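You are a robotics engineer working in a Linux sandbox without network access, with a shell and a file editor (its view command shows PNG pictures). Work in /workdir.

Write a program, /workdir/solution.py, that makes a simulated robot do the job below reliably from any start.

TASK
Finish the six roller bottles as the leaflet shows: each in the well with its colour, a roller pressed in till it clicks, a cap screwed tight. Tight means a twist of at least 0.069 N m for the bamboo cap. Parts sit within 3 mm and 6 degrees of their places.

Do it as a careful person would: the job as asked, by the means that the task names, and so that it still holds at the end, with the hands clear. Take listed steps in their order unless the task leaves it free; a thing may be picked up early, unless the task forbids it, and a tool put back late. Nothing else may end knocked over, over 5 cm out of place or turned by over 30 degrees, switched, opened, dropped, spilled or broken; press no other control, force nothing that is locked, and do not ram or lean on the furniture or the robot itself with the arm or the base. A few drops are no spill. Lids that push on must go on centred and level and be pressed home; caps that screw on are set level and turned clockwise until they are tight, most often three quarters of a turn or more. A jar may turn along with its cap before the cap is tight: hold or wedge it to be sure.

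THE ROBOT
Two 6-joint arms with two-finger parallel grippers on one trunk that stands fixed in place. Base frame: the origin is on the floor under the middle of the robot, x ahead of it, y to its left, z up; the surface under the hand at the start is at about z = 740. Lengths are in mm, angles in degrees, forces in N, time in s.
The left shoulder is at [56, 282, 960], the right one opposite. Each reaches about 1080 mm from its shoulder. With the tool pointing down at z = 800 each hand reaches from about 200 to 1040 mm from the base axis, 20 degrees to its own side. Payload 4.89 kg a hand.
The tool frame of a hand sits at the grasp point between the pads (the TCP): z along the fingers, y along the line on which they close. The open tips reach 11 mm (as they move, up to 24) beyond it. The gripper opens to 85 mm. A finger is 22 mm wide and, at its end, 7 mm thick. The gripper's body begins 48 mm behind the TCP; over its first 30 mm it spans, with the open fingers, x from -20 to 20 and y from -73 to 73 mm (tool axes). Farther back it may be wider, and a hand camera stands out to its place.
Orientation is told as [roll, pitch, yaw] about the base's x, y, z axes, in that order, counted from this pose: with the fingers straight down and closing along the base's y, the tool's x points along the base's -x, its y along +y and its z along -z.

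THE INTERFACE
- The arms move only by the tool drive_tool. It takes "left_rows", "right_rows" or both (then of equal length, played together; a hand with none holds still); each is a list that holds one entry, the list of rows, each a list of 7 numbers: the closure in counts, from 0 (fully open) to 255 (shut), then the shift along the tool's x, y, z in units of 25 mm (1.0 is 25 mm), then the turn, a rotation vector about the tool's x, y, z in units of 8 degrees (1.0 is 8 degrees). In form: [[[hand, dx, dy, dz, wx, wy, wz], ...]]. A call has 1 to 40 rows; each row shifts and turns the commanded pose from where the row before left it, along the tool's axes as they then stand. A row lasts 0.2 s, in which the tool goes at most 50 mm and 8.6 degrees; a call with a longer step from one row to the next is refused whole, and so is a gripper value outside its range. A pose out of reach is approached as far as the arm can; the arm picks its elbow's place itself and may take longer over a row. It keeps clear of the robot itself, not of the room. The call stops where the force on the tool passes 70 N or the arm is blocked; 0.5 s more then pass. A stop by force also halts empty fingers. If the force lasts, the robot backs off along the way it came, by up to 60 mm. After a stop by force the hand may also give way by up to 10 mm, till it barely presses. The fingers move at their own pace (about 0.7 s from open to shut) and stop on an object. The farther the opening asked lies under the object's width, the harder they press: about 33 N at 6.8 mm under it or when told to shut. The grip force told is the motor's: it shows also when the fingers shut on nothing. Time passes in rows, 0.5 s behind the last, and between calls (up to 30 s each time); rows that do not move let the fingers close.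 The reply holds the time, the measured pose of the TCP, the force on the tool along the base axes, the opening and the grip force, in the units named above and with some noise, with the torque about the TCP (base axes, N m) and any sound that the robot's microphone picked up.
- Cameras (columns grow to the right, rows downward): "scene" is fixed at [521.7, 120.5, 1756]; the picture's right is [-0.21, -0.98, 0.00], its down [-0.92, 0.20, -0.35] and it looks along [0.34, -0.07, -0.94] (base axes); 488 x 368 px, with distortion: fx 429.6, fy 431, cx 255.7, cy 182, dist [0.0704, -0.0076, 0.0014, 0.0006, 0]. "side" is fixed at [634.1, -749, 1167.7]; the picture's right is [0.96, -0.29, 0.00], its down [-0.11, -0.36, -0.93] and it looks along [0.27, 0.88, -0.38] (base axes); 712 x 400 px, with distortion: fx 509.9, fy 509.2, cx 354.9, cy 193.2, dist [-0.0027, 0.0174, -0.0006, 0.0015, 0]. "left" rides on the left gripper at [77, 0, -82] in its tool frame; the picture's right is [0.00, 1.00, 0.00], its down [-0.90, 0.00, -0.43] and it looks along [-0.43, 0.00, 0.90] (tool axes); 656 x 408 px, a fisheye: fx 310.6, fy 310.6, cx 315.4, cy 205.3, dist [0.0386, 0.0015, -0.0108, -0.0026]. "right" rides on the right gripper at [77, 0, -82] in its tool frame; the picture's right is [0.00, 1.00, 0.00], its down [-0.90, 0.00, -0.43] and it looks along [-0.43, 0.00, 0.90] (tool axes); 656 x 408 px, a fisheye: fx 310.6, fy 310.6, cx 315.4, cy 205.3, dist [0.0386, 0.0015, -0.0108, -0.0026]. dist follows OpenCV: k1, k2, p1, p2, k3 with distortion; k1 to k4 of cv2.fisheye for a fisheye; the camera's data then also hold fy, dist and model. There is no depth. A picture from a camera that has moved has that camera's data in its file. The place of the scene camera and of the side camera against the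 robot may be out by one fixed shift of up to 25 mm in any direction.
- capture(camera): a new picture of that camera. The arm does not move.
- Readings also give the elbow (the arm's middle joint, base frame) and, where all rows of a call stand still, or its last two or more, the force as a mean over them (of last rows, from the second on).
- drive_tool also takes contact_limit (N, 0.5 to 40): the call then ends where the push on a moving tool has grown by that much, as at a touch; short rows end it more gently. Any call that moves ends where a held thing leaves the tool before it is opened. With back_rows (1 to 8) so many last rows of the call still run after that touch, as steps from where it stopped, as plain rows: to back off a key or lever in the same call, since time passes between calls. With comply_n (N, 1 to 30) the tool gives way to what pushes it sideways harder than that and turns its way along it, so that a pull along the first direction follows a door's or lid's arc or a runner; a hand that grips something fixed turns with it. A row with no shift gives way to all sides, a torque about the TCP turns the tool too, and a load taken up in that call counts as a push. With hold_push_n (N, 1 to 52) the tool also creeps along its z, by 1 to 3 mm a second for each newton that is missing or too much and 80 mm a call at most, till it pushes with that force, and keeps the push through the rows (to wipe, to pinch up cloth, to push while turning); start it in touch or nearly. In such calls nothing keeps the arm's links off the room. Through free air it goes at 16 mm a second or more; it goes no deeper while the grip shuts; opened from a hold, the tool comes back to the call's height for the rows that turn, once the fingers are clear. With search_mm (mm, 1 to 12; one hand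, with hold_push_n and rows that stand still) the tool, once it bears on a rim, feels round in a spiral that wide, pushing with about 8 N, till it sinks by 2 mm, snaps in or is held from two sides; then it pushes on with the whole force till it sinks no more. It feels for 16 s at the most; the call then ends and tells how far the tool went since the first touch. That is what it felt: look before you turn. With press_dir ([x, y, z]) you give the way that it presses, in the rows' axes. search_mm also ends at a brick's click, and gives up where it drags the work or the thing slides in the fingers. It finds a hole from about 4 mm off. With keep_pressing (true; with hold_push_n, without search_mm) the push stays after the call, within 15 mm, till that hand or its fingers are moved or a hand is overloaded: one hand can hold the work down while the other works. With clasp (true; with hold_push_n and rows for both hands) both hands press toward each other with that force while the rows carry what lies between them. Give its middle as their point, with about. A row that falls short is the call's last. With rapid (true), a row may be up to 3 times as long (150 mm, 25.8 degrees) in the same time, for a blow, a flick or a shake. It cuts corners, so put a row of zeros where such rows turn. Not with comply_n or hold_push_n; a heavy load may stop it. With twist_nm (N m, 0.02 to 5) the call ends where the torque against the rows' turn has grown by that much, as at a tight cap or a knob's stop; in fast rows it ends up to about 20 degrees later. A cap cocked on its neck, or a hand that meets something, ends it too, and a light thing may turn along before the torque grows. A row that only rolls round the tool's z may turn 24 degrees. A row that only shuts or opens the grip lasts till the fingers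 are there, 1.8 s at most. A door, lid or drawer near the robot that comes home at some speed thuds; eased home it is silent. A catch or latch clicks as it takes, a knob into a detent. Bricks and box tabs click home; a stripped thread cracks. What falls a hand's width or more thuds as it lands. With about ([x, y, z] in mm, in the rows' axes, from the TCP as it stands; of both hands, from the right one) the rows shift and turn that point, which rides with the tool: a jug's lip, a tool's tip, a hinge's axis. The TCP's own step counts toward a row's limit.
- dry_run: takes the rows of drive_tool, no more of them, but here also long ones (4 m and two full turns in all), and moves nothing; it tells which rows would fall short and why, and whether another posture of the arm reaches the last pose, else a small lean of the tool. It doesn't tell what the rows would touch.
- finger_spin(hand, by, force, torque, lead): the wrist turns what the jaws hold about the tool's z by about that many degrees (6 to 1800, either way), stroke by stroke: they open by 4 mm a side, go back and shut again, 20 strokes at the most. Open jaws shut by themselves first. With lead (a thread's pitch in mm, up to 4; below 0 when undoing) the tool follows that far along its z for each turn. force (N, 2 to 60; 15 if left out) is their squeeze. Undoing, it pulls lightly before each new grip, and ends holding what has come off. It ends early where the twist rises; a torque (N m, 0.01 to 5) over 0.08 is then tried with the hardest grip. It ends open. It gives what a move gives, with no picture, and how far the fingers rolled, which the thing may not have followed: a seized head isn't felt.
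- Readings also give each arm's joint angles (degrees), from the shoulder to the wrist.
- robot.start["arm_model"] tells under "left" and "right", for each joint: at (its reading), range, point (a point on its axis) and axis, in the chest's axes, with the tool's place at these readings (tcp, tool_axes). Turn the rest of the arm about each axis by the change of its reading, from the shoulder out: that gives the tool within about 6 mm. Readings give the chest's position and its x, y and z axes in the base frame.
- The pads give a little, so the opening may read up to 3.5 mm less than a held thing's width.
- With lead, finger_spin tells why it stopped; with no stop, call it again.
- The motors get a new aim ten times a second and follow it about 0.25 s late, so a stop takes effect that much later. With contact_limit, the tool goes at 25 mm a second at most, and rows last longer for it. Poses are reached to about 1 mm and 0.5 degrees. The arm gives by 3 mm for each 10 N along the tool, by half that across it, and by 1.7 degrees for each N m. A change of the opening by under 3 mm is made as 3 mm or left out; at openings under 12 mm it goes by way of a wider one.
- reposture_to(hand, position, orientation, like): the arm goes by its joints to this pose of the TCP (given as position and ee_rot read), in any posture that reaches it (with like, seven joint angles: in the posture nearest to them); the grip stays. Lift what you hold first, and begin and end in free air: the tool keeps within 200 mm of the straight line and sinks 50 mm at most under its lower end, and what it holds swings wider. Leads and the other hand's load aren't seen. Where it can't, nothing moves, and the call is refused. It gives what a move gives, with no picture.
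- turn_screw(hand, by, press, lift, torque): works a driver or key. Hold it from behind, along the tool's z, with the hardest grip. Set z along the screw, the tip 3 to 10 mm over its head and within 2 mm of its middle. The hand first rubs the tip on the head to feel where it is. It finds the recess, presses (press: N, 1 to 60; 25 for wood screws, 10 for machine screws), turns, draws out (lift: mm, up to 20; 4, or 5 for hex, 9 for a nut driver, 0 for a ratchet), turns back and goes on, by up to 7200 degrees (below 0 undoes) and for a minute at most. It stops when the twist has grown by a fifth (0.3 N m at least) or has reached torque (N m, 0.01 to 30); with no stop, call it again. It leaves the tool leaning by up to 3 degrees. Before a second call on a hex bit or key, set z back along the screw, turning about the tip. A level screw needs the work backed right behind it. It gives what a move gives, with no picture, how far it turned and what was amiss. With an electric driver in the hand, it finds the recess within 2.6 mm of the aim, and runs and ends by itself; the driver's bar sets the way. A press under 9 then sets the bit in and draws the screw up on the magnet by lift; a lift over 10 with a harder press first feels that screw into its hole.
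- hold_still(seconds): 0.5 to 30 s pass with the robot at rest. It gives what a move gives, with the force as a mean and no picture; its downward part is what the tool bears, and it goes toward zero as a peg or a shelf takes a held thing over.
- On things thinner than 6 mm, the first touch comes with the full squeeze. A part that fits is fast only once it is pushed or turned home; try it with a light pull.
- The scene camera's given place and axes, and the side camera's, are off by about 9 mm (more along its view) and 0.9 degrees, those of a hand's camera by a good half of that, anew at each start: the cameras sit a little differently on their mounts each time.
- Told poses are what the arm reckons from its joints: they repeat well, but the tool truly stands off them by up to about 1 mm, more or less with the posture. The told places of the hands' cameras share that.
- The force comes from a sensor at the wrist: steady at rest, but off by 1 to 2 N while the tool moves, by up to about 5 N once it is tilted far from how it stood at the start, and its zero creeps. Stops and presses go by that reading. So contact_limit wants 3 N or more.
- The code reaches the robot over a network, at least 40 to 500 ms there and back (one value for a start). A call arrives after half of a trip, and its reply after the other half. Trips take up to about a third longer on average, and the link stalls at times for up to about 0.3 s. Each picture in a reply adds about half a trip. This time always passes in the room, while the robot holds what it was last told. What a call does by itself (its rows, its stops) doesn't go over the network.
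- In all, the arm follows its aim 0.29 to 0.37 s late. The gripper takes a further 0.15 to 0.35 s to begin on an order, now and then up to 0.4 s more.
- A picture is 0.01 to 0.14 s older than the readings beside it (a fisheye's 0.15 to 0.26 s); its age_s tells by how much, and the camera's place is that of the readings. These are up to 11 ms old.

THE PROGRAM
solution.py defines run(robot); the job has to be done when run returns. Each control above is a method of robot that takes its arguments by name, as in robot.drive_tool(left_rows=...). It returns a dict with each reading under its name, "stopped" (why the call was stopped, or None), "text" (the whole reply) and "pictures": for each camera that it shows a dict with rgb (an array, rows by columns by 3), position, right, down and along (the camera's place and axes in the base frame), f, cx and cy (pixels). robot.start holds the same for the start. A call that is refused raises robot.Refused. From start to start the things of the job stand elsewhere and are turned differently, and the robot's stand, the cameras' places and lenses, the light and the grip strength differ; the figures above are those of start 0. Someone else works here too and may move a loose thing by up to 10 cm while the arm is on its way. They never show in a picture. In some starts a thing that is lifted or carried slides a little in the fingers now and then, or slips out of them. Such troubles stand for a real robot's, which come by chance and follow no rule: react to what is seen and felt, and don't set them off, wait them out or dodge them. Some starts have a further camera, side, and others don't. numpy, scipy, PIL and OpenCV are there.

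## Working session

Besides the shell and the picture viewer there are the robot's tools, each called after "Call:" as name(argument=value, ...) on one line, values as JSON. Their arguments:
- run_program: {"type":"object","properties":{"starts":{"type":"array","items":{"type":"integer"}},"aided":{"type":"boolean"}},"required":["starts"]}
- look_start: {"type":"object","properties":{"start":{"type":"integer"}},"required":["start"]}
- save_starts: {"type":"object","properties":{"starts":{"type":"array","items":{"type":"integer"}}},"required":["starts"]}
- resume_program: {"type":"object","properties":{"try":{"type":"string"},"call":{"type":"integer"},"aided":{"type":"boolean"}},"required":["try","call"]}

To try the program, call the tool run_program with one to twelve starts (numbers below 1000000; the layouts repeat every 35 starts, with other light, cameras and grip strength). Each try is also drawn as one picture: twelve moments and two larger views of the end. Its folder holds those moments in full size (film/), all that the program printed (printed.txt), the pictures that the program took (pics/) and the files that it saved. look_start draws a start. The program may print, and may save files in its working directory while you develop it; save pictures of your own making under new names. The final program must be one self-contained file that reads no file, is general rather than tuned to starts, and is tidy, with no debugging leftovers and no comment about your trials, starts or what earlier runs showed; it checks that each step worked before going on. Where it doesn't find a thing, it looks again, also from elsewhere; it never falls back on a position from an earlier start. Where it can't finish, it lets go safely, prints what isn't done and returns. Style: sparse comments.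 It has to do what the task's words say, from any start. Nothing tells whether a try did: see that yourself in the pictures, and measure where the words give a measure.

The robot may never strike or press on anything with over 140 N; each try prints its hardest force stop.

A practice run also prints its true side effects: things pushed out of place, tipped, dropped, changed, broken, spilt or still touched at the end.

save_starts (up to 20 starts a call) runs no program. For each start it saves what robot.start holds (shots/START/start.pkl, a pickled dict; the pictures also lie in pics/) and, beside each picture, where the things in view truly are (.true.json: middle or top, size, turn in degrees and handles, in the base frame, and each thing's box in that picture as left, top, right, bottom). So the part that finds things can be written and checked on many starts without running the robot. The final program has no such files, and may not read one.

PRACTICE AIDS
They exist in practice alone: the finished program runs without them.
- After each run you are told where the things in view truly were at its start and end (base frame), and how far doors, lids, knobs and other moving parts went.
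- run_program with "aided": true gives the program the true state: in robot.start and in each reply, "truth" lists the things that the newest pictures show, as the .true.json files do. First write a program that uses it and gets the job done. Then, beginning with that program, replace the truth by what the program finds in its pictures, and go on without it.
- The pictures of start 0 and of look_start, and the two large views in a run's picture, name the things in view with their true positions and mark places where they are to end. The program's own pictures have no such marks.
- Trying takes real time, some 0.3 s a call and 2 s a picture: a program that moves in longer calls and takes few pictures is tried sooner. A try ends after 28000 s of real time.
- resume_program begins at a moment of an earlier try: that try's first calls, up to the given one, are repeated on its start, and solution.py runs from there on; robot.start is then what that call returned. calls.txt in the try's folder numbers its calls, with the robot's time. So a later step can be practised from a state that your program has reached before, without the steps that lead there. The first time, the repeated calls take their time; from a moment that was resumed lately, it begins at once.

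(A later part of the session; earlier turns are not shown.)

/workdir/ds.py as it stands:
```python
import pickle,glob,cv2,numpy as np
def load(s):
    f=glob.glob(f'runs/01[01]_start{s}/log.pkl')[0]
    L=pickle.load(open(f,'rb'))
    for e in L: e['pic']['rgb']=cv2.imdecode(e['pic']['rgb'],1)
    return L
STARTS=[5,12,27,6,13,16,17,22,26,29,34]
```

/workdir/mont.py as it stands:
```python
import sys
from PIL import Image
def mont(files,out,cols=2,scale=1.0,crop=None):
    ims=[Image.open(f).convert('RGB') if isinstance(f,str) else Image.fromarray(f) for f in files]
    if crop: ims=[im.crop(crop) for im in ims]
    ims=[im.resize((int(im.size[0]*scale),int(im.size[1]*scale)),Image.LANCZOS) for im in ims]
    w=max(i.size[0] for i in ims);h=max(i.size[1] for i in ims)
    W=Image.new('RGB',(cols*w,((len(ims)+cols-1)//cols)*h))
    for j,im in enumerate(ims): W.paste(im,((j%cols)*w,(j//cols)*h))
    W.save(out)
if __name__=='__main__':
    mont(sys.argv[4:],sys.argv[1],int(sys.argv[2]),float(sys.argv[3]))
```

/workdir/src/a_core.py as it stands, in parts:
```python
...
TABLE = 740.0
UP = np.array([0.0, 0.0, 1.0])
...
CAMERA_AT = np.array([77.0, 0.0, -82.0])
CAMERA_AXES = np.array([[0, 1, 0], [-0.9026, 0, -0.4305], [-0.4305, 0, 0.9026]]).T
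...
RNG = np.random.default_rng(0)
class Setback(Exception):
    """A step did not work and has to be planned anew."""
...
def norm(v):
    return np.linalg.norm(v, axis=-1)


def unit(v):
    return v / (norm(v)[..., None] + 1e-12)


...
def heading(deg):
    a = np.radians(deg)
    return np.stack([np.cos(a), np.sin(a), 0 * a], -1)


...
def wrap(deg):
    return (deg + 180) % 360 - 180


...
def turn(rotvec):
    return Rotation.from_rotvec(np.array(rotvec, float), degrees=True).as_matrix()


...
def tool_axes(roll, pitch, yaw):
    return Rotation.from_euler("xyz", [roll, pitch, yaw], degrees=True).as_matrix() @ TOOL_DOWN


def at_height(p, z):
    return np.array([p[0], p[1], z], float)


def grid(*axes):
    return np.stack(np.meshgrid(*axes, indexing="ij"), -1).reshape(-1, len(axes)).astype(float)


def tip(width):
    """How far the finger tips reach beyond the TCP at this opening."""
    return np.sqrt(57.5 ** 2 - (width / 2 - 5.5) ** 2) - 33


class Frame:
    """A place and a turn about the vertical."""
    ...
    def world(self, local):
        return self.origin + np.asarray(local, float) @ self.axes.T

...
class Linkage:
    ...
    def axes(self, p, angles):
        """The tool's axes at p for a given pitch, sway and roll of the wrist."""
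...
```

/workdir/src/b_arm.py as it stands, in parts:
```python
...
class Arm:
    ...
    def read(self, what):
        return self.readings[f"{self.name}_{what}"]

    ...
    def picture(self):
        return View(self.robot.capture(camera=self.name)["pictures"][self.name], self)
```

View /workdir/v/a.png

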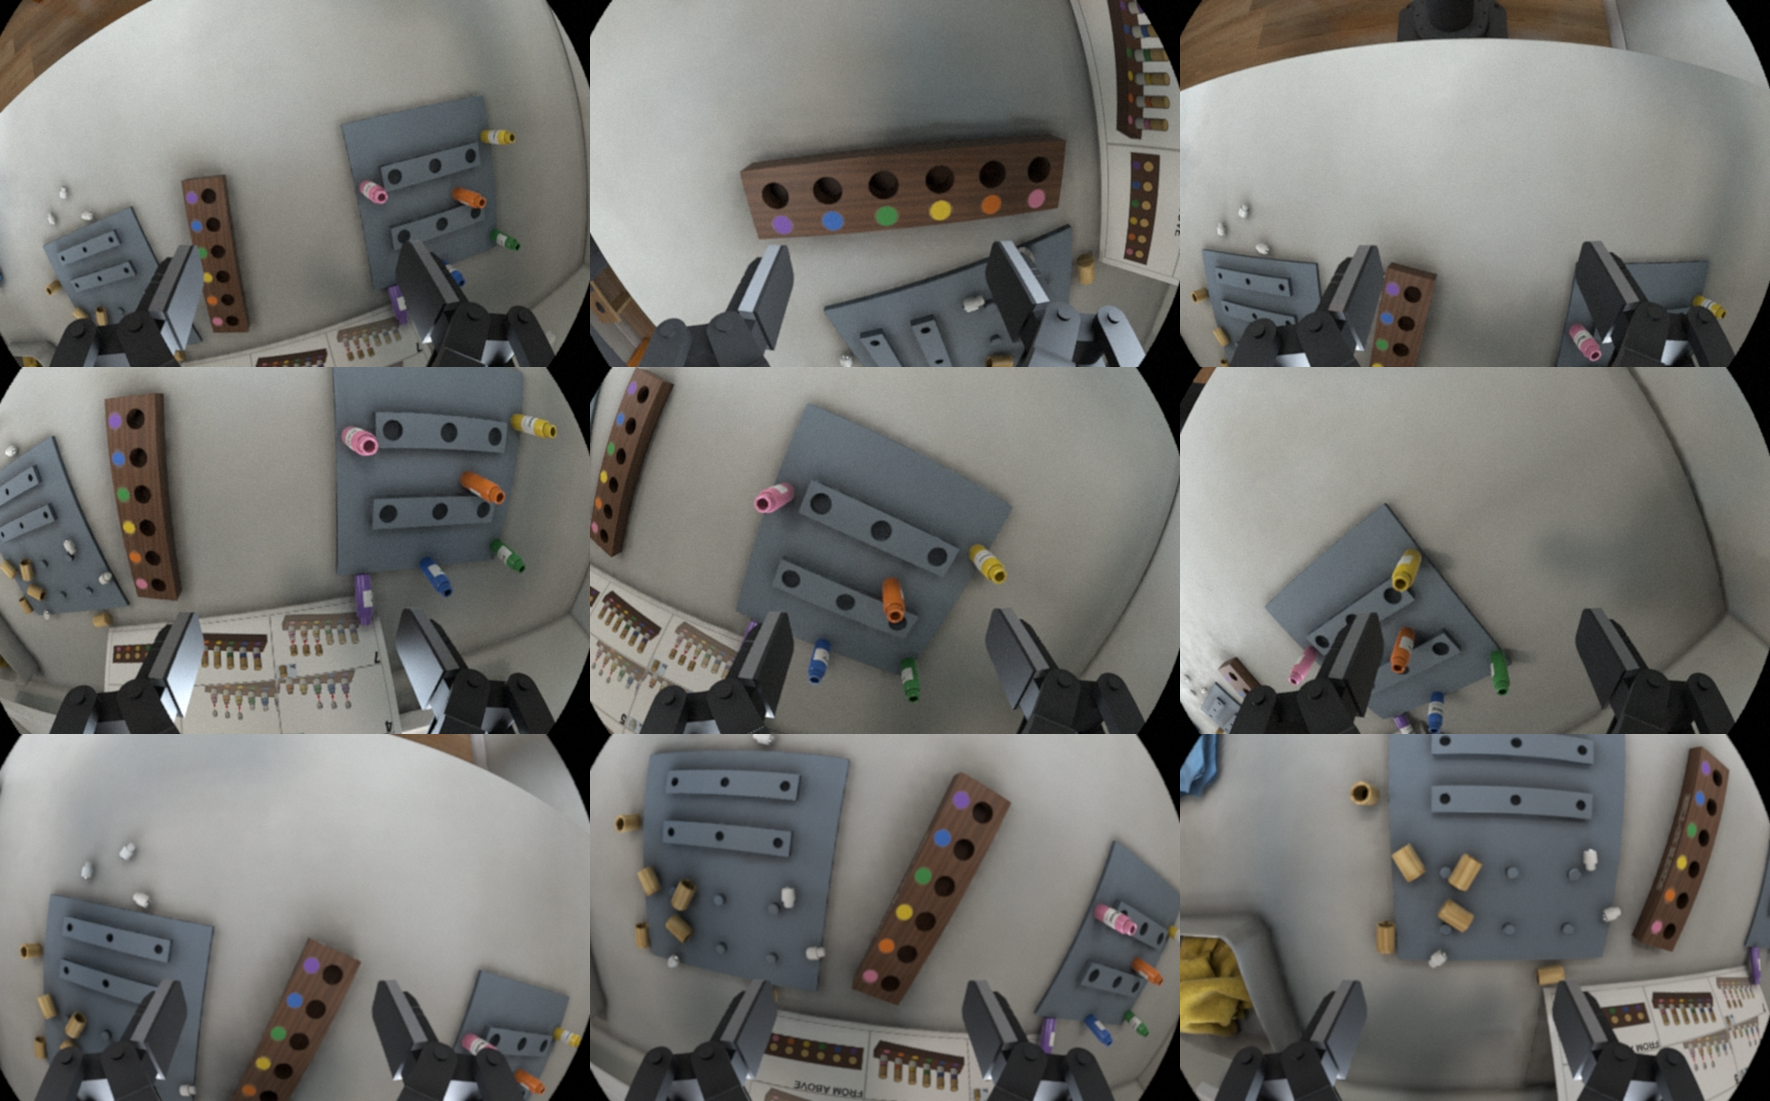

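View /workdir/start0/pics/000_scene.png

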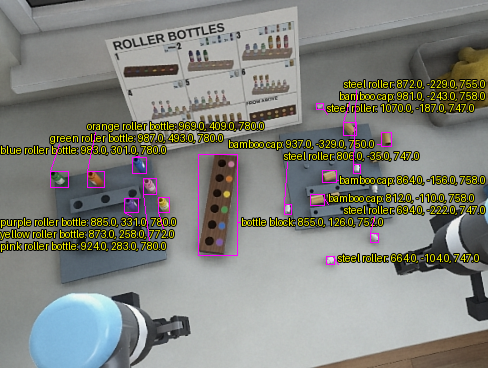

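```bash
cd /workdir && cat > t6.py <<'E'
import pickle,json
exec(open('src/a_core.py').read())
for s in range(0,35):
    S=pickle.load(open(f'shots/{s}/start.pkl','rb'))
    T=json.load(open(f'shots/{s}/pics/000_scene.true.json'))['things'][0]
    o=[]
    for h in ('left',):
        p=S['pictures'][h]; R=tool_axes(*S[h+'_ee_rot'])
        o+=[(R.T@(np.array(p['position'])-S[h+'_position'])).round(0).tolist(),(R.T@p['along']).round(2).tolist(),p['rgb'].shape[:2],p['model'],p['f'],p['cx'],p['cy']]
    if s%3==0 or T['tilt']: print(s,*o,T['centre'],T['yaw'],T['tilt'],np.round(S['left_position']),np.round(S['right_position']),np.round(S['chest position']))
E
python t6.py
```

```text
0 [76.0, 0.0, -80.0] [-0.43, -0.0, 0.9] (408, 656) fisheye 310.6 315.4 205.3 [855.0, 126.0, 752.0] -19.0 0 [ 566.  271. 1044.] [ 585. -205. 1039.] [ -0.  -0. 960.]
3 [78.0, -0.0, -81.0] [-0.43, -0.0, 0.9] (408, 656) fisheye 310.6 315.4 205.3 [749.0, 142.0, 752.0] -157.0 0 [ 579.  259. 1040.] [ 669. -286. 1024.] [  0.   0. 960.]
6 [77.0, 1.0, -81.0] [-0.43, -0.0, 0.9] (408, 656) fisheye 310.6 315.4 205.3 [751.0, 14.0, 752.0] -26.0 0 [ 642.  214. 1005.] [ 527. -306. 1052.] [  0.  -0. 960.]
9 [77.0, -1.0, -80.0] [-0.43, 0.0, 0.9] (408, 656) fisheye 310.6 315.4 205.3 [825.0, 45.0, 752.0] -7.0 0 [ 568.  240. 1087.] [ 600. -340.  999.] [  0.   0. 960.]
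12 [78.0, -0.0, -81.0] [-0.43, -0.0, 0.9] (408, 656) fisheye 310.6 315.4 205.3 [823.0, 199.0, 752.0] 141.0 0 [ 570.  301. 1004.] [ 652. -175. 1063.] [ -0.  -0. 960.]
15 [77.0, -0.0, -81.0] [-0.43, -0.0, 0.9] (408, 656) fisheye 310.6 315.4 205.3 [755.0, 146.0, 752.0] -155.0 0 [ 639.  372. 1084.] [ 534. -172. 1001.] [  0.  -0. 960.]
18 [76.0, -0.0, -80.0] [-0.43, -0.0, 0.9] (408, 656) fisheye 310.6 315.4 205.3 [754.0, 52.0, 752.0] -80.0 0 [ 528.  190. 1061.] [ 626. -301. 1041.] [  0.   0. 960.]
21 [77.0, 1.0, -81.0] [-0.43, 0.0, 0.9] (408, 656) fisheye 310.6 315.4 205.3 [783.0, 141.0, 752.0] -4.0 0 [ 378.  656. 1042.] [ 658. -188. 1007.] [  0.  -0. 960.]
24 [77.0, 1.0, -81.0] [-0.43, 0.0, 0.9] (408, 656) fisheye 310.6 315.4 205.3 [883.0, 69.0, 752.0] -47.0 0 [ 511.  230. 1076.] [ 663. -397. 1012.] [ -0.  -0. 960.]
27 [76.0, -1.0, -81.0] [-0.43, 0.0, 0.9] (408, 656) fisheye 310.6 315.4 205.3 [732.0, 158.0, 752.0] 152.0 0 [ 584.  244. 1012.] [ 506. -239. 1006.] [  0.   0. 960.]
30 [77.0, 1.0, -81.0] [-0.43, -0.0, 0.9] (408, 656) fisheye 310.6 315.4 205.3 [837.0, 13.0, 752.0] 134.0 0 [ 622.  232. 1042.] [ 551. -283. 1069.] [  0.  -0. 960.]
33 [76.0, 1.0, -81.0] [-0.43, 0.0, 0.9] (408, 656) fisheye 310.6 315.4 205.3 [734.0, 54.0, 752.0] 140.0 0 [ 568.  172. 1039.] [ 550. -337.  994.] [  0.   0. 960.]
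```

```bash
cd /workdir && cat > src/c_view.py <<'E'


# ---------------------------------------------------------------- pictures

def finger_sections(width):
    """Cross-sections of a finger from its tip back: z, inner y, outer y and half its x."""
    end, inner = tip(width), width / 2
    return np.array([(end, inner, inner + 7.5, 11), (end - 5, inner, inner + 7.5, 11),
                     (end - 6, inner, inner + 13, 11), (end - 30, inner, inner + 15, 11),
                     (end - 38, inner, inner + 25, 18), (end - 46, inner + 4, inner + 30, 18),
                     (-70, 8, 63 + width / 8.5, 20)])


def corners(section):
    z, inner, outer, half = section
    return grid([-half, half], [inner, outer], [z])


class View:
    """A picture of a hand camera, split into brightness and colour."""

    def __init__(self, picture, arm):
        self.arm, self.tool, self.width = arm, arm.pose(), arm.width()
        self.focal = np.array([picture["f"], picture["fy"]], np.float32)
        self.middle = np.array([picture["cx"], picture["cy"]], np.float32)
        self.lens = [float(k) for k in picture["dist"]][::-1] + [1.0]
        self.rgb = cv2.GaussianBlur(picture["rgb"].astype(np.float32), (0, 0), 0.7)
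        self.place()
        self.light = np.log(self.rgb.max(-1) + 10)
        balanced = self.rgb / self.white()
        red, green, blue = np.moveaxis(balanced / (balanced.mean(-1, keepdims=True) + 12), -1, 0)
        self.tint = np.dstack([red - (green + blue) / 2, 0.866 * (green - blue)])

    def place(self):
        (p, R), mount = self.tool, self.arm.mount
        self.eye, self.axes = p + R @ (CAMERA_AT + mount[:3]), R @ CAMERA_AXES @ turn(mount[3:])
        rows, columns = np.indices(self.rgb.shape[:2])
        clear = (np.hypot(columns - self.middle[0], rows - self.middle[1]) < 1.06 * self.focal[0]).astype(np.uint8)
        sections = finger_sections(self.width)
        for side, pair in product((1, -1), zip(sections, sections[1:])):
            outline = self.project(p + np.vstack([corners(s) for s in pair]) * [1, side, 1] @ R.T)
            cv2.fillConvexPoly(clear, cv2.convexHull(outline.round().astype(np.int32)), 0)
        self.clear = cv2.erode(clear, np.ones((7, 7), np.uint8), borderValue=0).astype(np.float32)

    def white(self):
        """The colour that the bare table has in this picture."""
        pixels = self.rgb[::4, ::4][self.clear[::4, ::4] > 0] + 1
        pixels = pixels[pixels.max(-1) <= max(250, np.percentile(pixels.max(-1), 30))]
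        pixels = pixels[pixels.min(-1) >= np.percentile(pixels.min(-1), 70)]
        return np.median(pixels / pixels.mean(-1, keepdims=True), 0)

    def project(self, points):
        seen = (np.asarray(points) - self.eye).astype(np.float32) @ self.axes.astype(np.float32)
        aside = np.hypot(seen[..., 0], seen[..., 1]) + 1e-6
        theta = np.minimum(np.arctan2(aside, seen[..., 2]), 1.35)
        return seen[..., :2] * (theta * np.polyval(self.lens, theta ** 2) / aside)[..., None] * self.focal + self.middle

    def rays(self, pixels):
        flat = (np.asarray(pixels) - self.middle) / self.focal
        steps = np.linspace(0, 1.35, 200)
        theta = np.interp(norm(flat), steps * np.polyval(self.lens, steps ** 2), steps)[..., None]
        return np.concatenate([unit(flat) * np.sin(theta), np.cos(theta)], -1) @ self.axes.T

    def on_level(self, pixels, z):
        rays = self.rays(pixels)
        return self.eye + rays * ((z - self.eye[2]) / np.minimum(rays[..., 2], -0.01))[..., None]

    def sees(self, points):
        return sample(self.clear, self.project(points))


def sample(image, pixels):
    flat = np.asarray(pixels, np.float32).reshape(-1, 2)
    padded = np.concatenate([flat, np.zeros((1024 - len(flat) % 1024, 2), np.float32)]).reshape(-1, 1024, 2)
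    values = cv2.remap(image, padded, None, cv2.INTER_LINEAR, borderMode=cv2.BORDER_REPLICATE)
    return values.reshape(-1, *image.shape[2:])[:len(flat)].reshape(np.shape(pixels)[:-1] + image.shape[2:])


def blur(image, sigma):
    return cv2.GaussianBlur(image, (0, 0), sigma)


def climb(score, starts, spread, rounds=14, tries=40):
    """Improves each start by a narrowing random search; gives the ends and their scores, best first."""
    best = np.array(starts, float).reshape(-1, len(spread))
    rows = np.arange(len(best))
    for scale in np.geomspace(1, 0.04, rounds):
        trials = best[:, None] + RNG.normal(size=(len(best), tries, len(spread))) * spread * scale
        trials[:, 0] = best
        scores = score(trials.reshape(-1, len(spread))).reshape(len(best), tries)
        best, value = trials[rows, scores.argmax(1)], scores.max(1)
    order = np.argsort(-value)
    return best[order], value[order]


def placed(poses, points):
    """Where points, given with their true heights, lie for each pose (x, y, yaw)."""
    along = heading(poses[:, 2])[:, None]
    flat = points[:, :1] * along + points[:, 1:2] * np.cross(UP, along)
    return flat + (poses[:, :3] * [1, 1, 0])[:, None] + points * UP
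E
cat > src/d_block.py <<'E'


# ---------------------------------------------------------------- the block

BLOCK_HALF = np.array([124.0, 29.0, 12.0])
BLOCK_TOP = TABLE + 24
WELLS = grid(np.arange(-100, 101, 40), [8], [BLOCK_TOP])
DOTS = WELLS - [0, 24, 0]


def block_score(views, poses):
    """How much the dots stand out bright and the wells dark against the wood between them."""
    marks = np.concatenate([DOTS, WELLS])
    points = placed(poses, np.concatenate([marks, marks - [18, 0, 0], marks + [18, 0, 0]]))
    total = 0
    for view in views:
        seen = sample(np.dstack([blur(view.light, 2), view.clear]), view.project(points)).reshape(-1, 3, 12, 2)
        step = (seen[:, :1, :, 0] - seen[:, 1:, :, 0]) * np.repeat([1, -1], 6)
        wood = seen[:, 1:, :, 0] - np.median(seen[:, 1:, :, 0], axis=(1, 2), keepdims=True)
        fits = np.tanh(step.min(1) / 0.4) / (1 + (np.abs(wood).max(1) / 0.4) ** 2)
        total = total + (fits * seen[..., 1].min(1)).mean(1)
    return total / len(views)


def find_block(views, around=(790, 50), reach=(270, 330)):
    poses = grid(*[np.arange(c - r, c + r, 9) for c, r in zip(around, reach)], np.arange(0, 360, 5))
    scores = np.concatenate([block_score(views, part) for part in np.array_split(poses, 20)])
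    poses, scores = climb(lambda q: block_score(views, q), poses[np.argsort(-scores)[:40]], [5, 5, 3])
    return Frame(at_height(poses[0], 0), poses[0, 2]), scores[0]


def round_mark(view, centre, radius, span):
    """The middle of the level circle whose edge shows near a place, or None."""
    spokes = heading(np.arange(0, 360, 9.0))
    for span in (span, 2.5, 1.5):
        radii = np.arange(radius - span, radius + span, 0.1)
        profile = sample(view.rgb, view.project(centre + spokes[:, None] * radii[:, None]))
        slope = norm(ndimage.gaussian_filter1d(profile, 4, axis=1, order=1))
        edge = spokes[:, :2] * radii[slope.argmax(1), None]
        fit = least_squares(lambda q: norm(edge - q[:2]) - q[2], [0, 0, radius], loss="cauchy", f_scale=0.3)
        centre = centre + fit.x * [1, 1, 0]
    whole = view.sees(centre + spokes * radius).min() > 0.5
    return centre if whole and np.mean(np.abs(fit.fun) < 0.5) > 0.75 and abs(fit.x[2] - radius) < 0.8 else None


def calibrate(arm, views, block):
    """Fits the block's pose and the camera's seat on the hand to the dots and wells in several views."""
    sightings = []
    for view in views:
        start = [*block.origin[:2], block.yaw]
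        pose = climb(lambda q: block_score([view], q), [start] * 6, [5, 5, 2])[0][:1]
        for mark, radius in [(dot_, 8) for dot_ in DOTS] + [(well, 10.5) for well in WELLS]:
            centre = round_mark(view, placed(pose, mark[None])[0, 0], radius, 5)
            if centre is not None:
                sightings.append((view, mark, view.project(centre)))
    if len(sightings) < 6 * len(views):
        raise Setback("the block's marks were not seen well")

    def misses(q):
        arm.mount = q[3:]
        for view in views:
            view.aim()
        frame = Frame(at_height(q, 0), q[2])
        off = [view.project(frame.world(mark)) - pixel for view, mark, pixel in sightings]
        return np.concatenate(off + [q[3:] * [0.03, 0.03, 0.03, 0.3, 0.3, 0.3]])

    fit = least_squares(misses, [*block.origin[:2], block.yaw, *arm.mount], loss="soft_l1", f_scale=0.5,
                        jac=lambda q: np.array([misses(q + d) - misses(q - d) for d in 0.05 * np.eye(9)]).T / 0.1)
    arm.mount = fit.x[3:]
    for view in views:
        view.place()
    return Frame(at_height(fit.x, 0), fit.x[2]), len(sightings), fit.fun.std()
E
python - <<'E'
import re
s=open('/workdir/src/c_view.py').read()
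s=s.replace('''    def place(self):
        (p, R), mount = self.tool, self.arm.mount
        self.eye, self.axes = p + R @ (CAMERA_AT + mount[:3]), R @ CAMERA_AXES @ turn(mount[3:])
''','''    def aim(self):
        (p, R), mount = self.tool, self.arm.mount
        self.eye, self.axes = p + R @ (CAMERA_AT + mount[:3]), R @ CAMERA_AXES @ turn(mount[3:])

    def place(self):
        """Sets the camera's pose and marks the pixels that the fingers leave clear."""
        self.aim()
        p, R = self.tool
''')
open('/workdir/src/c_view.py','w').write(s)
E
cat > lib.py <<'E'
import glob,time,pickle,sys
for f in sorted(glob.glob('/workdir/src/[a-k]_*.py')): exec(compile(open(f).read(),f,'exec'))
from ds import *
from mont import mont
class FakeArm:
    def __init__(s,name): s.name=name; s.mount=np.zeros(6)
    def pose(s): return s._p
    def width(s): return s._w
def mkviews(s,mounts=None):
    L=load(s); A={h:FakeArm(h) for h in ('left','right')}; V=[]
    if mounts:
        for h in A: A[h].mount=mounts[h]
    for e in L:
        a=A[e['arm']]; a._p=e['pose']; a._w=e['width']; v=View(e['pic'],a); v.raw=e['pic']['rgb']; v.truth=e['truth']; V.append(v)
    return V,A
def rectify(v,frame,xs,ys,z,img=None):
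    P=frame.world(grid(xs,ys,[z])).reshape(len(xs),len(ys),3)
    return sample(v.raw if img is None else img,v.project(P))
E
cat > t7.py <<'E'
from lib import *
out={}
for s in STARTS:
    V,A=mkviews(s); t=time.time()
    b,sc=find_block(V[:1]); t1=time.time()-t
    T=[x for x in V[1].truth if x['name']=='bottle block'][0]
    bl,n,e=calibrate(A['left'],V[1:5],b); br,n2,e2=calibrate(A['right'],V[13:17],b)
    print(s,'%.2f %.1fs'%(sc,t1),(b.origin-T['centre'])[:2].round(1),'L',(bl.origin-T['centre'])[:2].round(1),round(wrap(bl.yaw-T['yaw']),1),n,round(e,2),A['left'].mount.round(1),'R',(br.origin-T['centre'])[:2].round(1),n2,round(e2,2),A['right'].mount.round(1))
    out[s]=dict(left=A['left'].mount,right=A['right'].mount,block=(bl.origin,bl.yaw))
pickle.dump(out,open('cal.pkl','wb'))
E
python t7.py
```

```text
5 0.83 0.9s [10.   2.7] L [ 0.4 -0.6] 0.6 46 0.26 [ 0.5 -6.7  4.8  0.2 -0.   0.4] R [-0.1 -1.1] 46 0.19 [4.5 1.3 1.3 0.1 0.4 0.2]
12 0.85 0.8s [-0.8  4.4] L [0.4 0.8] -0.4 46 0.14 [ 2.4 -2.6 -4.4 -0.4 -0.2  0. ] R [0.3 1.3] 41 0.24 [-1.8 -3.2  1.5 -0.1  0.1 -0.1]
27 0.89 0.8s [-0.  -7.1] L [ 0.4 -0.3] 0.0 48 0.2 [ 2.5  1.6 -9.2  0.4  0.6 -0.3] R [-0.   1.2] 46 0.16 [-4.1 -2.1  3.3  0.1 -0.1 -0.7]
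6 0.88 0.8s [-2.  -0.3] L [-0.7 -1.2] -0.3 48 0.19 [-3.6 -1.6 -0.7  0.2  0.   0.2] R [-0.6 -1.2] 47 0.16 [ 0.   1.5  1.2  0.3 -0.2  0.1]
13 0.86 0.9s [-3.3  3.8] L [0.9 0. ] 0.3 48 0.22 [-5.9 -0.5  2.7 -0.2 -0.1 -0. ] R [ 0.5 -0.4] 46 0.21 [ 0.3  6.5  3.1 -0.2  0.1  0.4]
16 0.90 0.9s [-3.9  4.3] L [ 0.2 -0.9] -0.0 48 0.14 [-4.  -2.6 -1.9 -0.3 -0.3  0.2] R [ 0.3 -1.2] 45 0.23 [ 2.3 -4.   1.3  0.4  0.   0.3]
17 0.90 0.9s [-0.  -1.6] L [-0.9  0.3] -0.3 48 0.22 [ 1.2 -0.2  2.2 -0.1  0.1  0.6] R [-1.3 -0.1] 44 0.22 [-0.9 -3.9 -1.2 -0.1  0.5  0. ]
22 0.88 0.9s [-3.8 -2.6] L [-0.3 -0.4] -0.1 48 0.23 [-1.3  2.  -0.5 -0.1  0.1 -0.3] R [-0.3 -0.5] 44 0.15 [ 6.4  4.1 -1.7 -0.2  0.2  1.1]
26 0.88 0.9s [4.8 0. ] L [0.5 1.5] 0.9 31 0.31 [-2.1 -5.1 10.1  0.4  0.7 -0.7] R [-0.4  0.9] 43 0.23 [ 0.7 -3.6 -1.5 -0.4 -0.3 -0.6]
29 0.84 0.9s [-4.9 -2.5] L [-0.6  1.4] 0.0 43 0.17 [ 0.2  6.4 -4.5 -0.2 -0.3  0.5] R [-0.8  1.1] 47 0.24 [ 4.3  0.3 -3.9  0.   0.4  0.3]
34 0.89 0.9s [ 1.3 -2.8] L [0.6 0.4] 1.1 45 0.16 [-4.6 -0.1  7.3  0.5  0.7 -1.5] R [ 0.4 -0.7] 48 0.38 [-1.1 -1.   3.6 -0.3 -0.3 -0.5]
```

```bash
cd /workdir && cat > t8.py <<'E'
from lib import *
cal=pickle.load(open('cal.pkl','rb'))
ims=[];ims2=[]
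F=Frame([0,0,0],0)
for s in STARTS:
    V,A=mkviews(s,cal[s])
    for idx,xs,ys,out in (((18,19,20,17),np.arange(1130,640,-1.2),np.arange(50,-480,-1.2),ims),((7,8,6,0),np.arange(1130,640,-1.2),np.arange(650,120,-1.2),ims2)):
        acc=0;W=0
        P=grid(xs,ys,[752]).reshape(len(xs),len(ys),3)
        for i in idx:
            v=V[i]; w=(v.sees(P)*(300/norm(P-v.eye))**40)[...,None]+1e-30
            acc=acc+w*rectify(v,F,xs,ys,752); W=W+w
        out.append((acc/W).astype(np.uint8))
mont(ims,'v/a.png',4); mont(ims2,'v/b.png',4)
E
python t8.py
```

```text
(no output)
```

View /workdir/v/a.png

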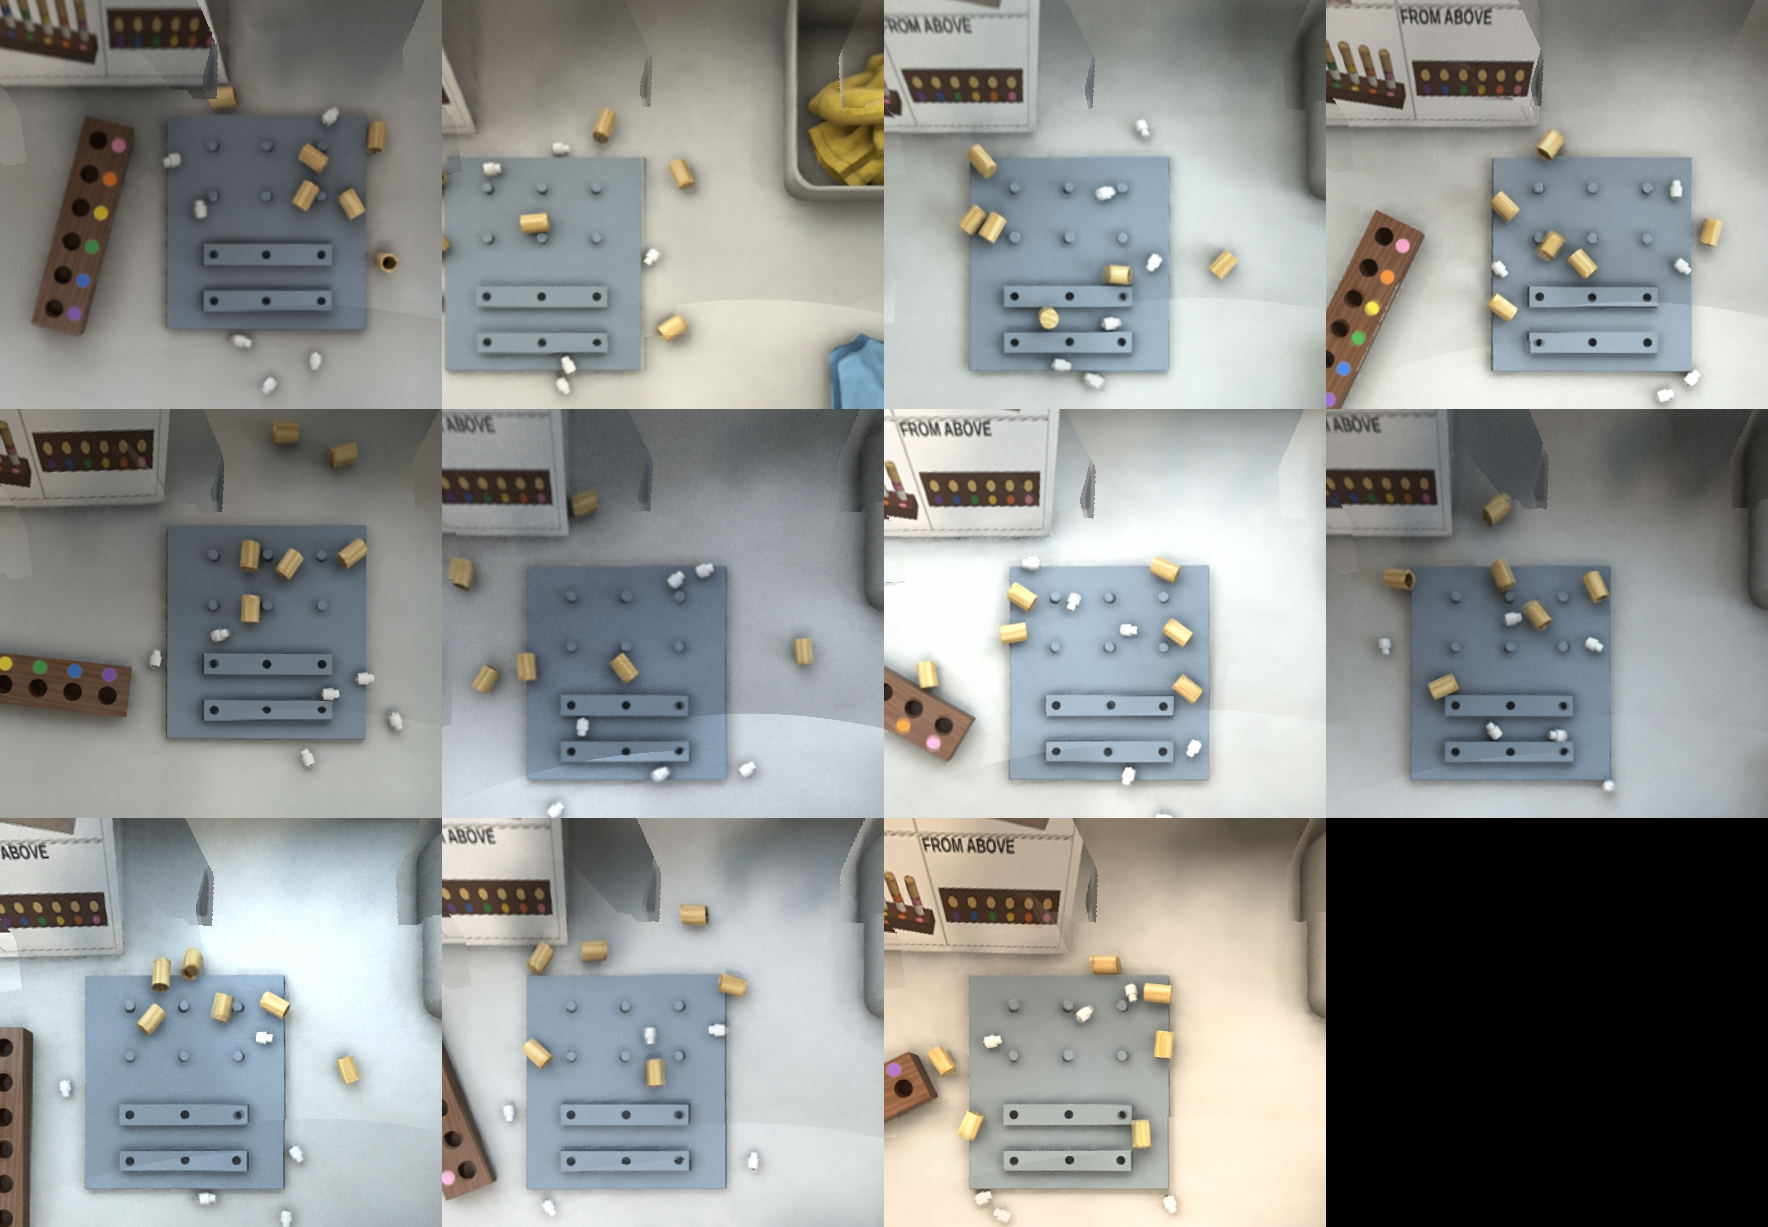

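View /workdir/v/b.png

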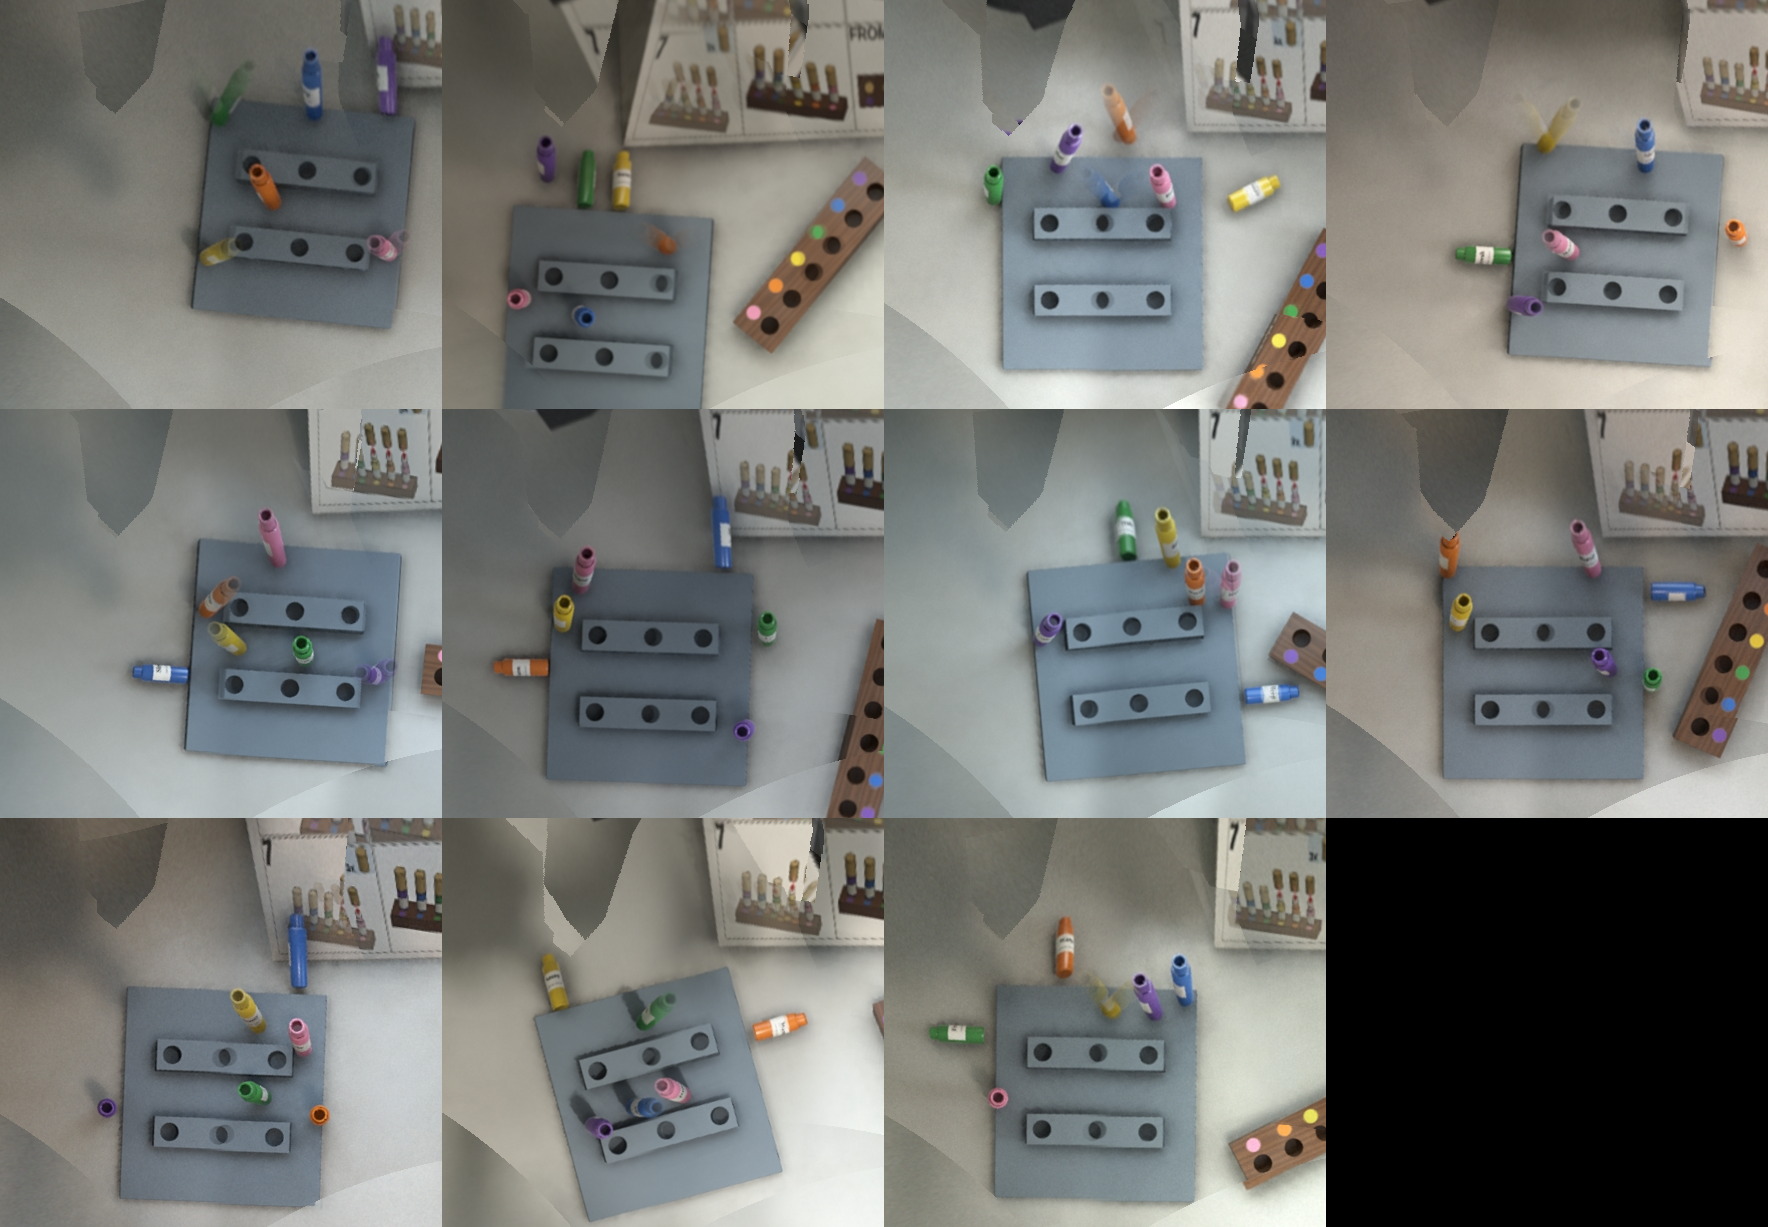

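```bash
cd /workdir
python -c "
from mont import mont
mont([f'shots/{s}/pics/000_scene.png' for s in (0,1,2,3,5,7,9,10,12,14,19,21,23,25,28,31)],'v/a.png',4,0.9)
"
```

```text
(no output)
```

View /workdir/v/a.png

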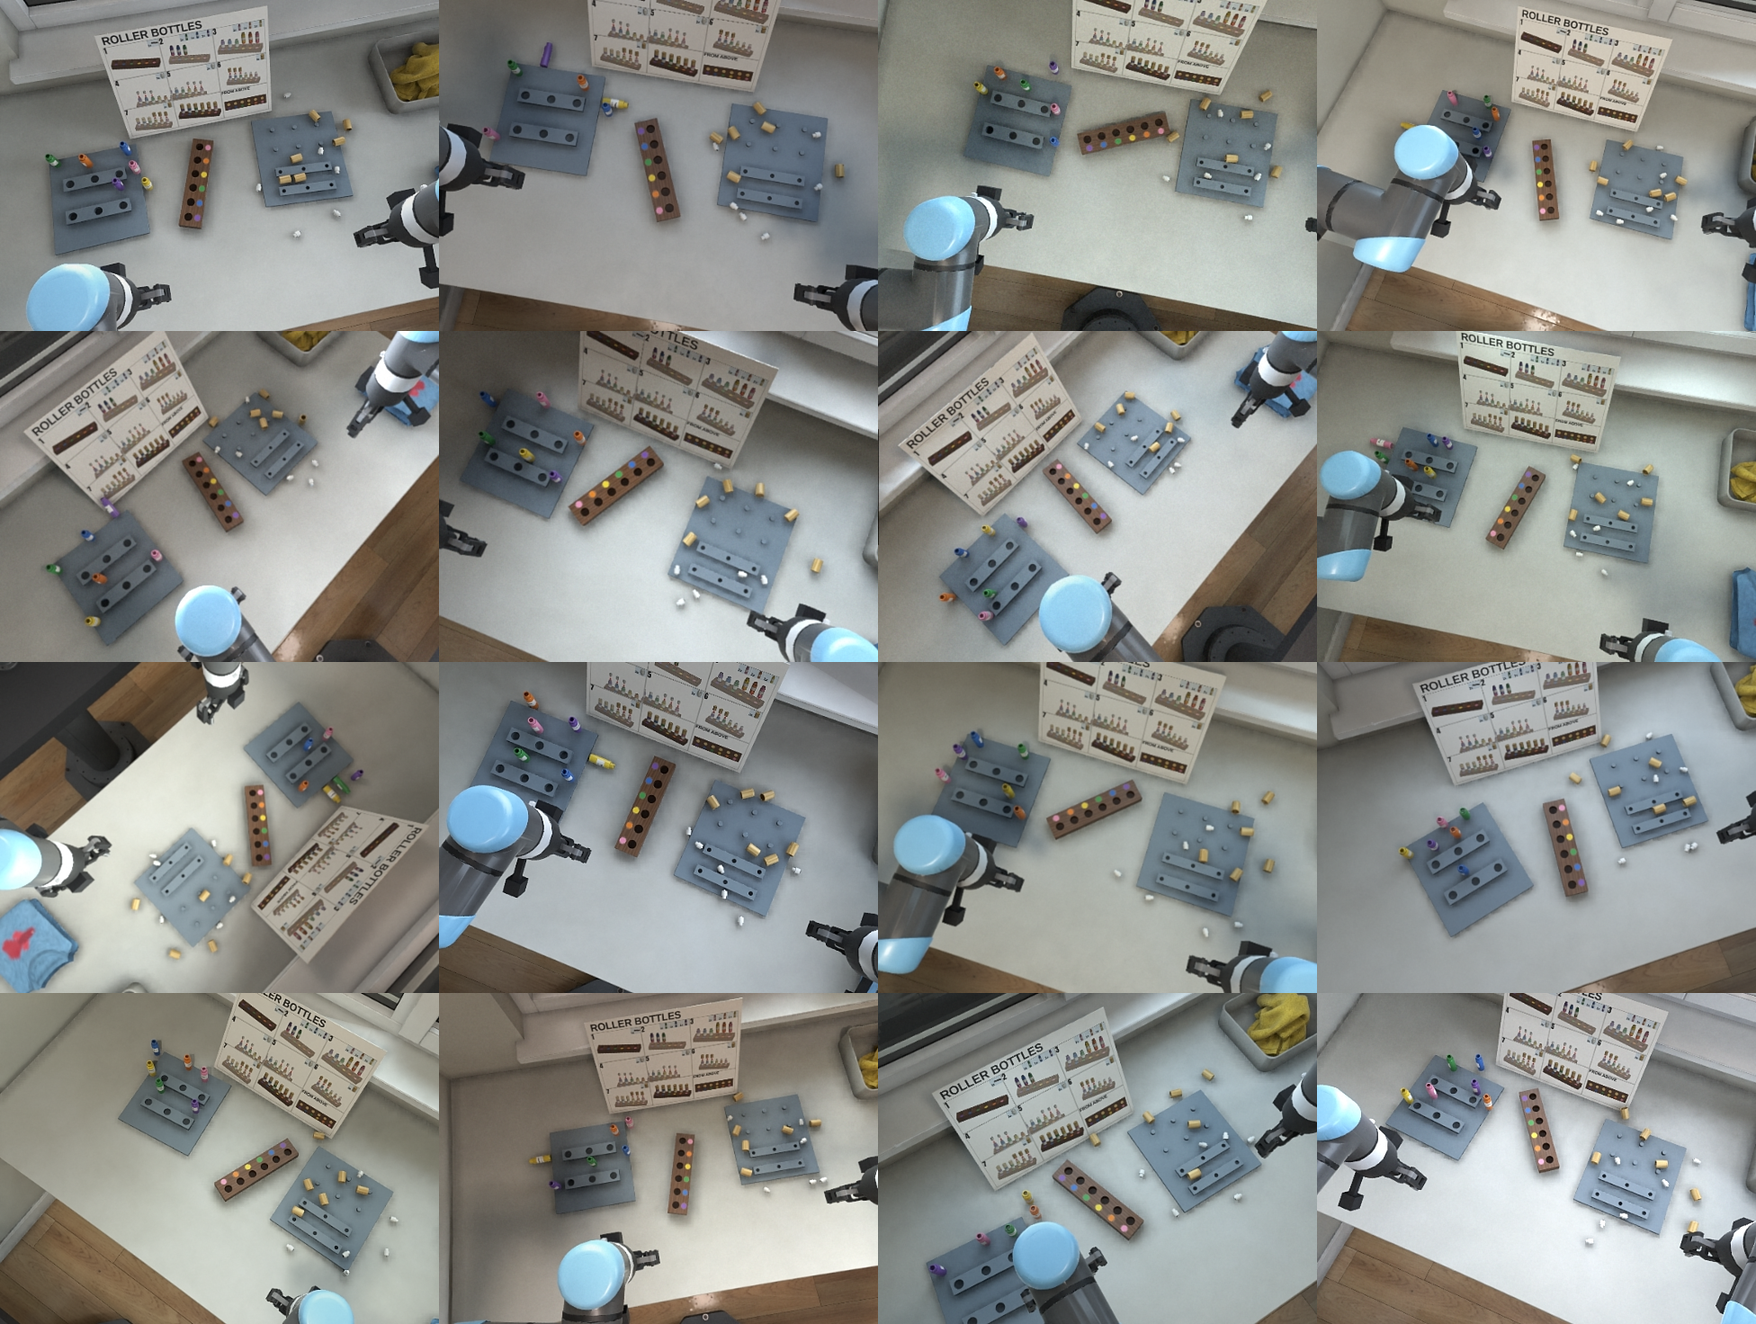

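```bash
cd /workdir && cat > t9.py <<'E'
from lib import *
cal=pickle.load(open('cal.pkl','rb'))
ims=[]
for s in (13,17,27,12):
    V,A=mkviews(s,cal[s]); vs=[V[6],V[18],V[2]]
    def pts(q,us,hs):
        x,yaw,lean=q; g=grid(hs,us); l=np.radians(lean)
        return Frame([x,100,0],yaw).world(np.stack([g[:,0]*np.sin(l),g[:,1],740+g[:,0]*np.cos(l)],1)).reshape(len(hs),len(us),3)
    def sc(Q,sig):
        o=[]
        for q in Q:
            P=pts(q,np.arange(-150,150,3),np.arange(10,200,3)); I=[];M=[]
            for v in vs:
                i=sample(v.light,v.project(P)); I.append(blur(i,sig)-blur(i,sig*4)); M.append(cv2.erode(v.sees(P),np.ones((5,5))))
            t=0
            for a,b in ((0,1),(0,2),(1,2)):
                m=M[a]*M[b]; t+=(I[a]*I[b]*m).sum()/np.sqrt((I[a]**2*m).sum()*(I[b]**2*m).sum()+1e-3)
            o.append(t)
        return np.array(o)
    G=grid(np.arange(940,1060,6),[0],np.arange(10,40,3)); q=G[sc(G,2).argmax()]
    q,v=climb(lambda Q:sc(Q,.7),[q],[3,1,2],rounds=20,tries=20); print(s,q.round(1),v)
    P=pts(q[0],np.arange(280,-260,-.6),np.arange(320,-30,-.6))
    acc=0;W=0
    for v in vs:
        w=(v.sees(P)*(300/norm(P-v.eye))**10)[...,None]+1e-30; acc=acc+w*sample(v.raw,v.project(P)); W=W+w
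    im=(acc/W).astype(np.uint8)
    for u in range(-250,280,50): cv2.line(im,(int((280-u)/.6),0),(int((280-u)/.6),600),(255,0,0),1); cv2.putText(im,str(u),(int((280-u)/.6),570),0,.4,(0,0,255))
    for h in range(0,320,50): cv2.line(im,(0,int((320-h)/.6)),(900,int((320-h)/.6)),(255,0,0),1); cv2.putText(im,str(h),(0,int((320-h)/.6)),0,.4,(0,0,255))
    ims.append(im)
mont(ims,'v/a.png',2)
E
python t9.py
```

```text
13 [[1015.3    1.9   30.6]] [2.765418]
17 [[ 9.792e+02 -1.000e-01  2.990e+01]] [2.9609623]
27 [[ 9.728e+02 -7.000e-01  3.080e+01]] [2.6593604]
12 [[968.5   1.5  30.3]] [2.7609148]
```

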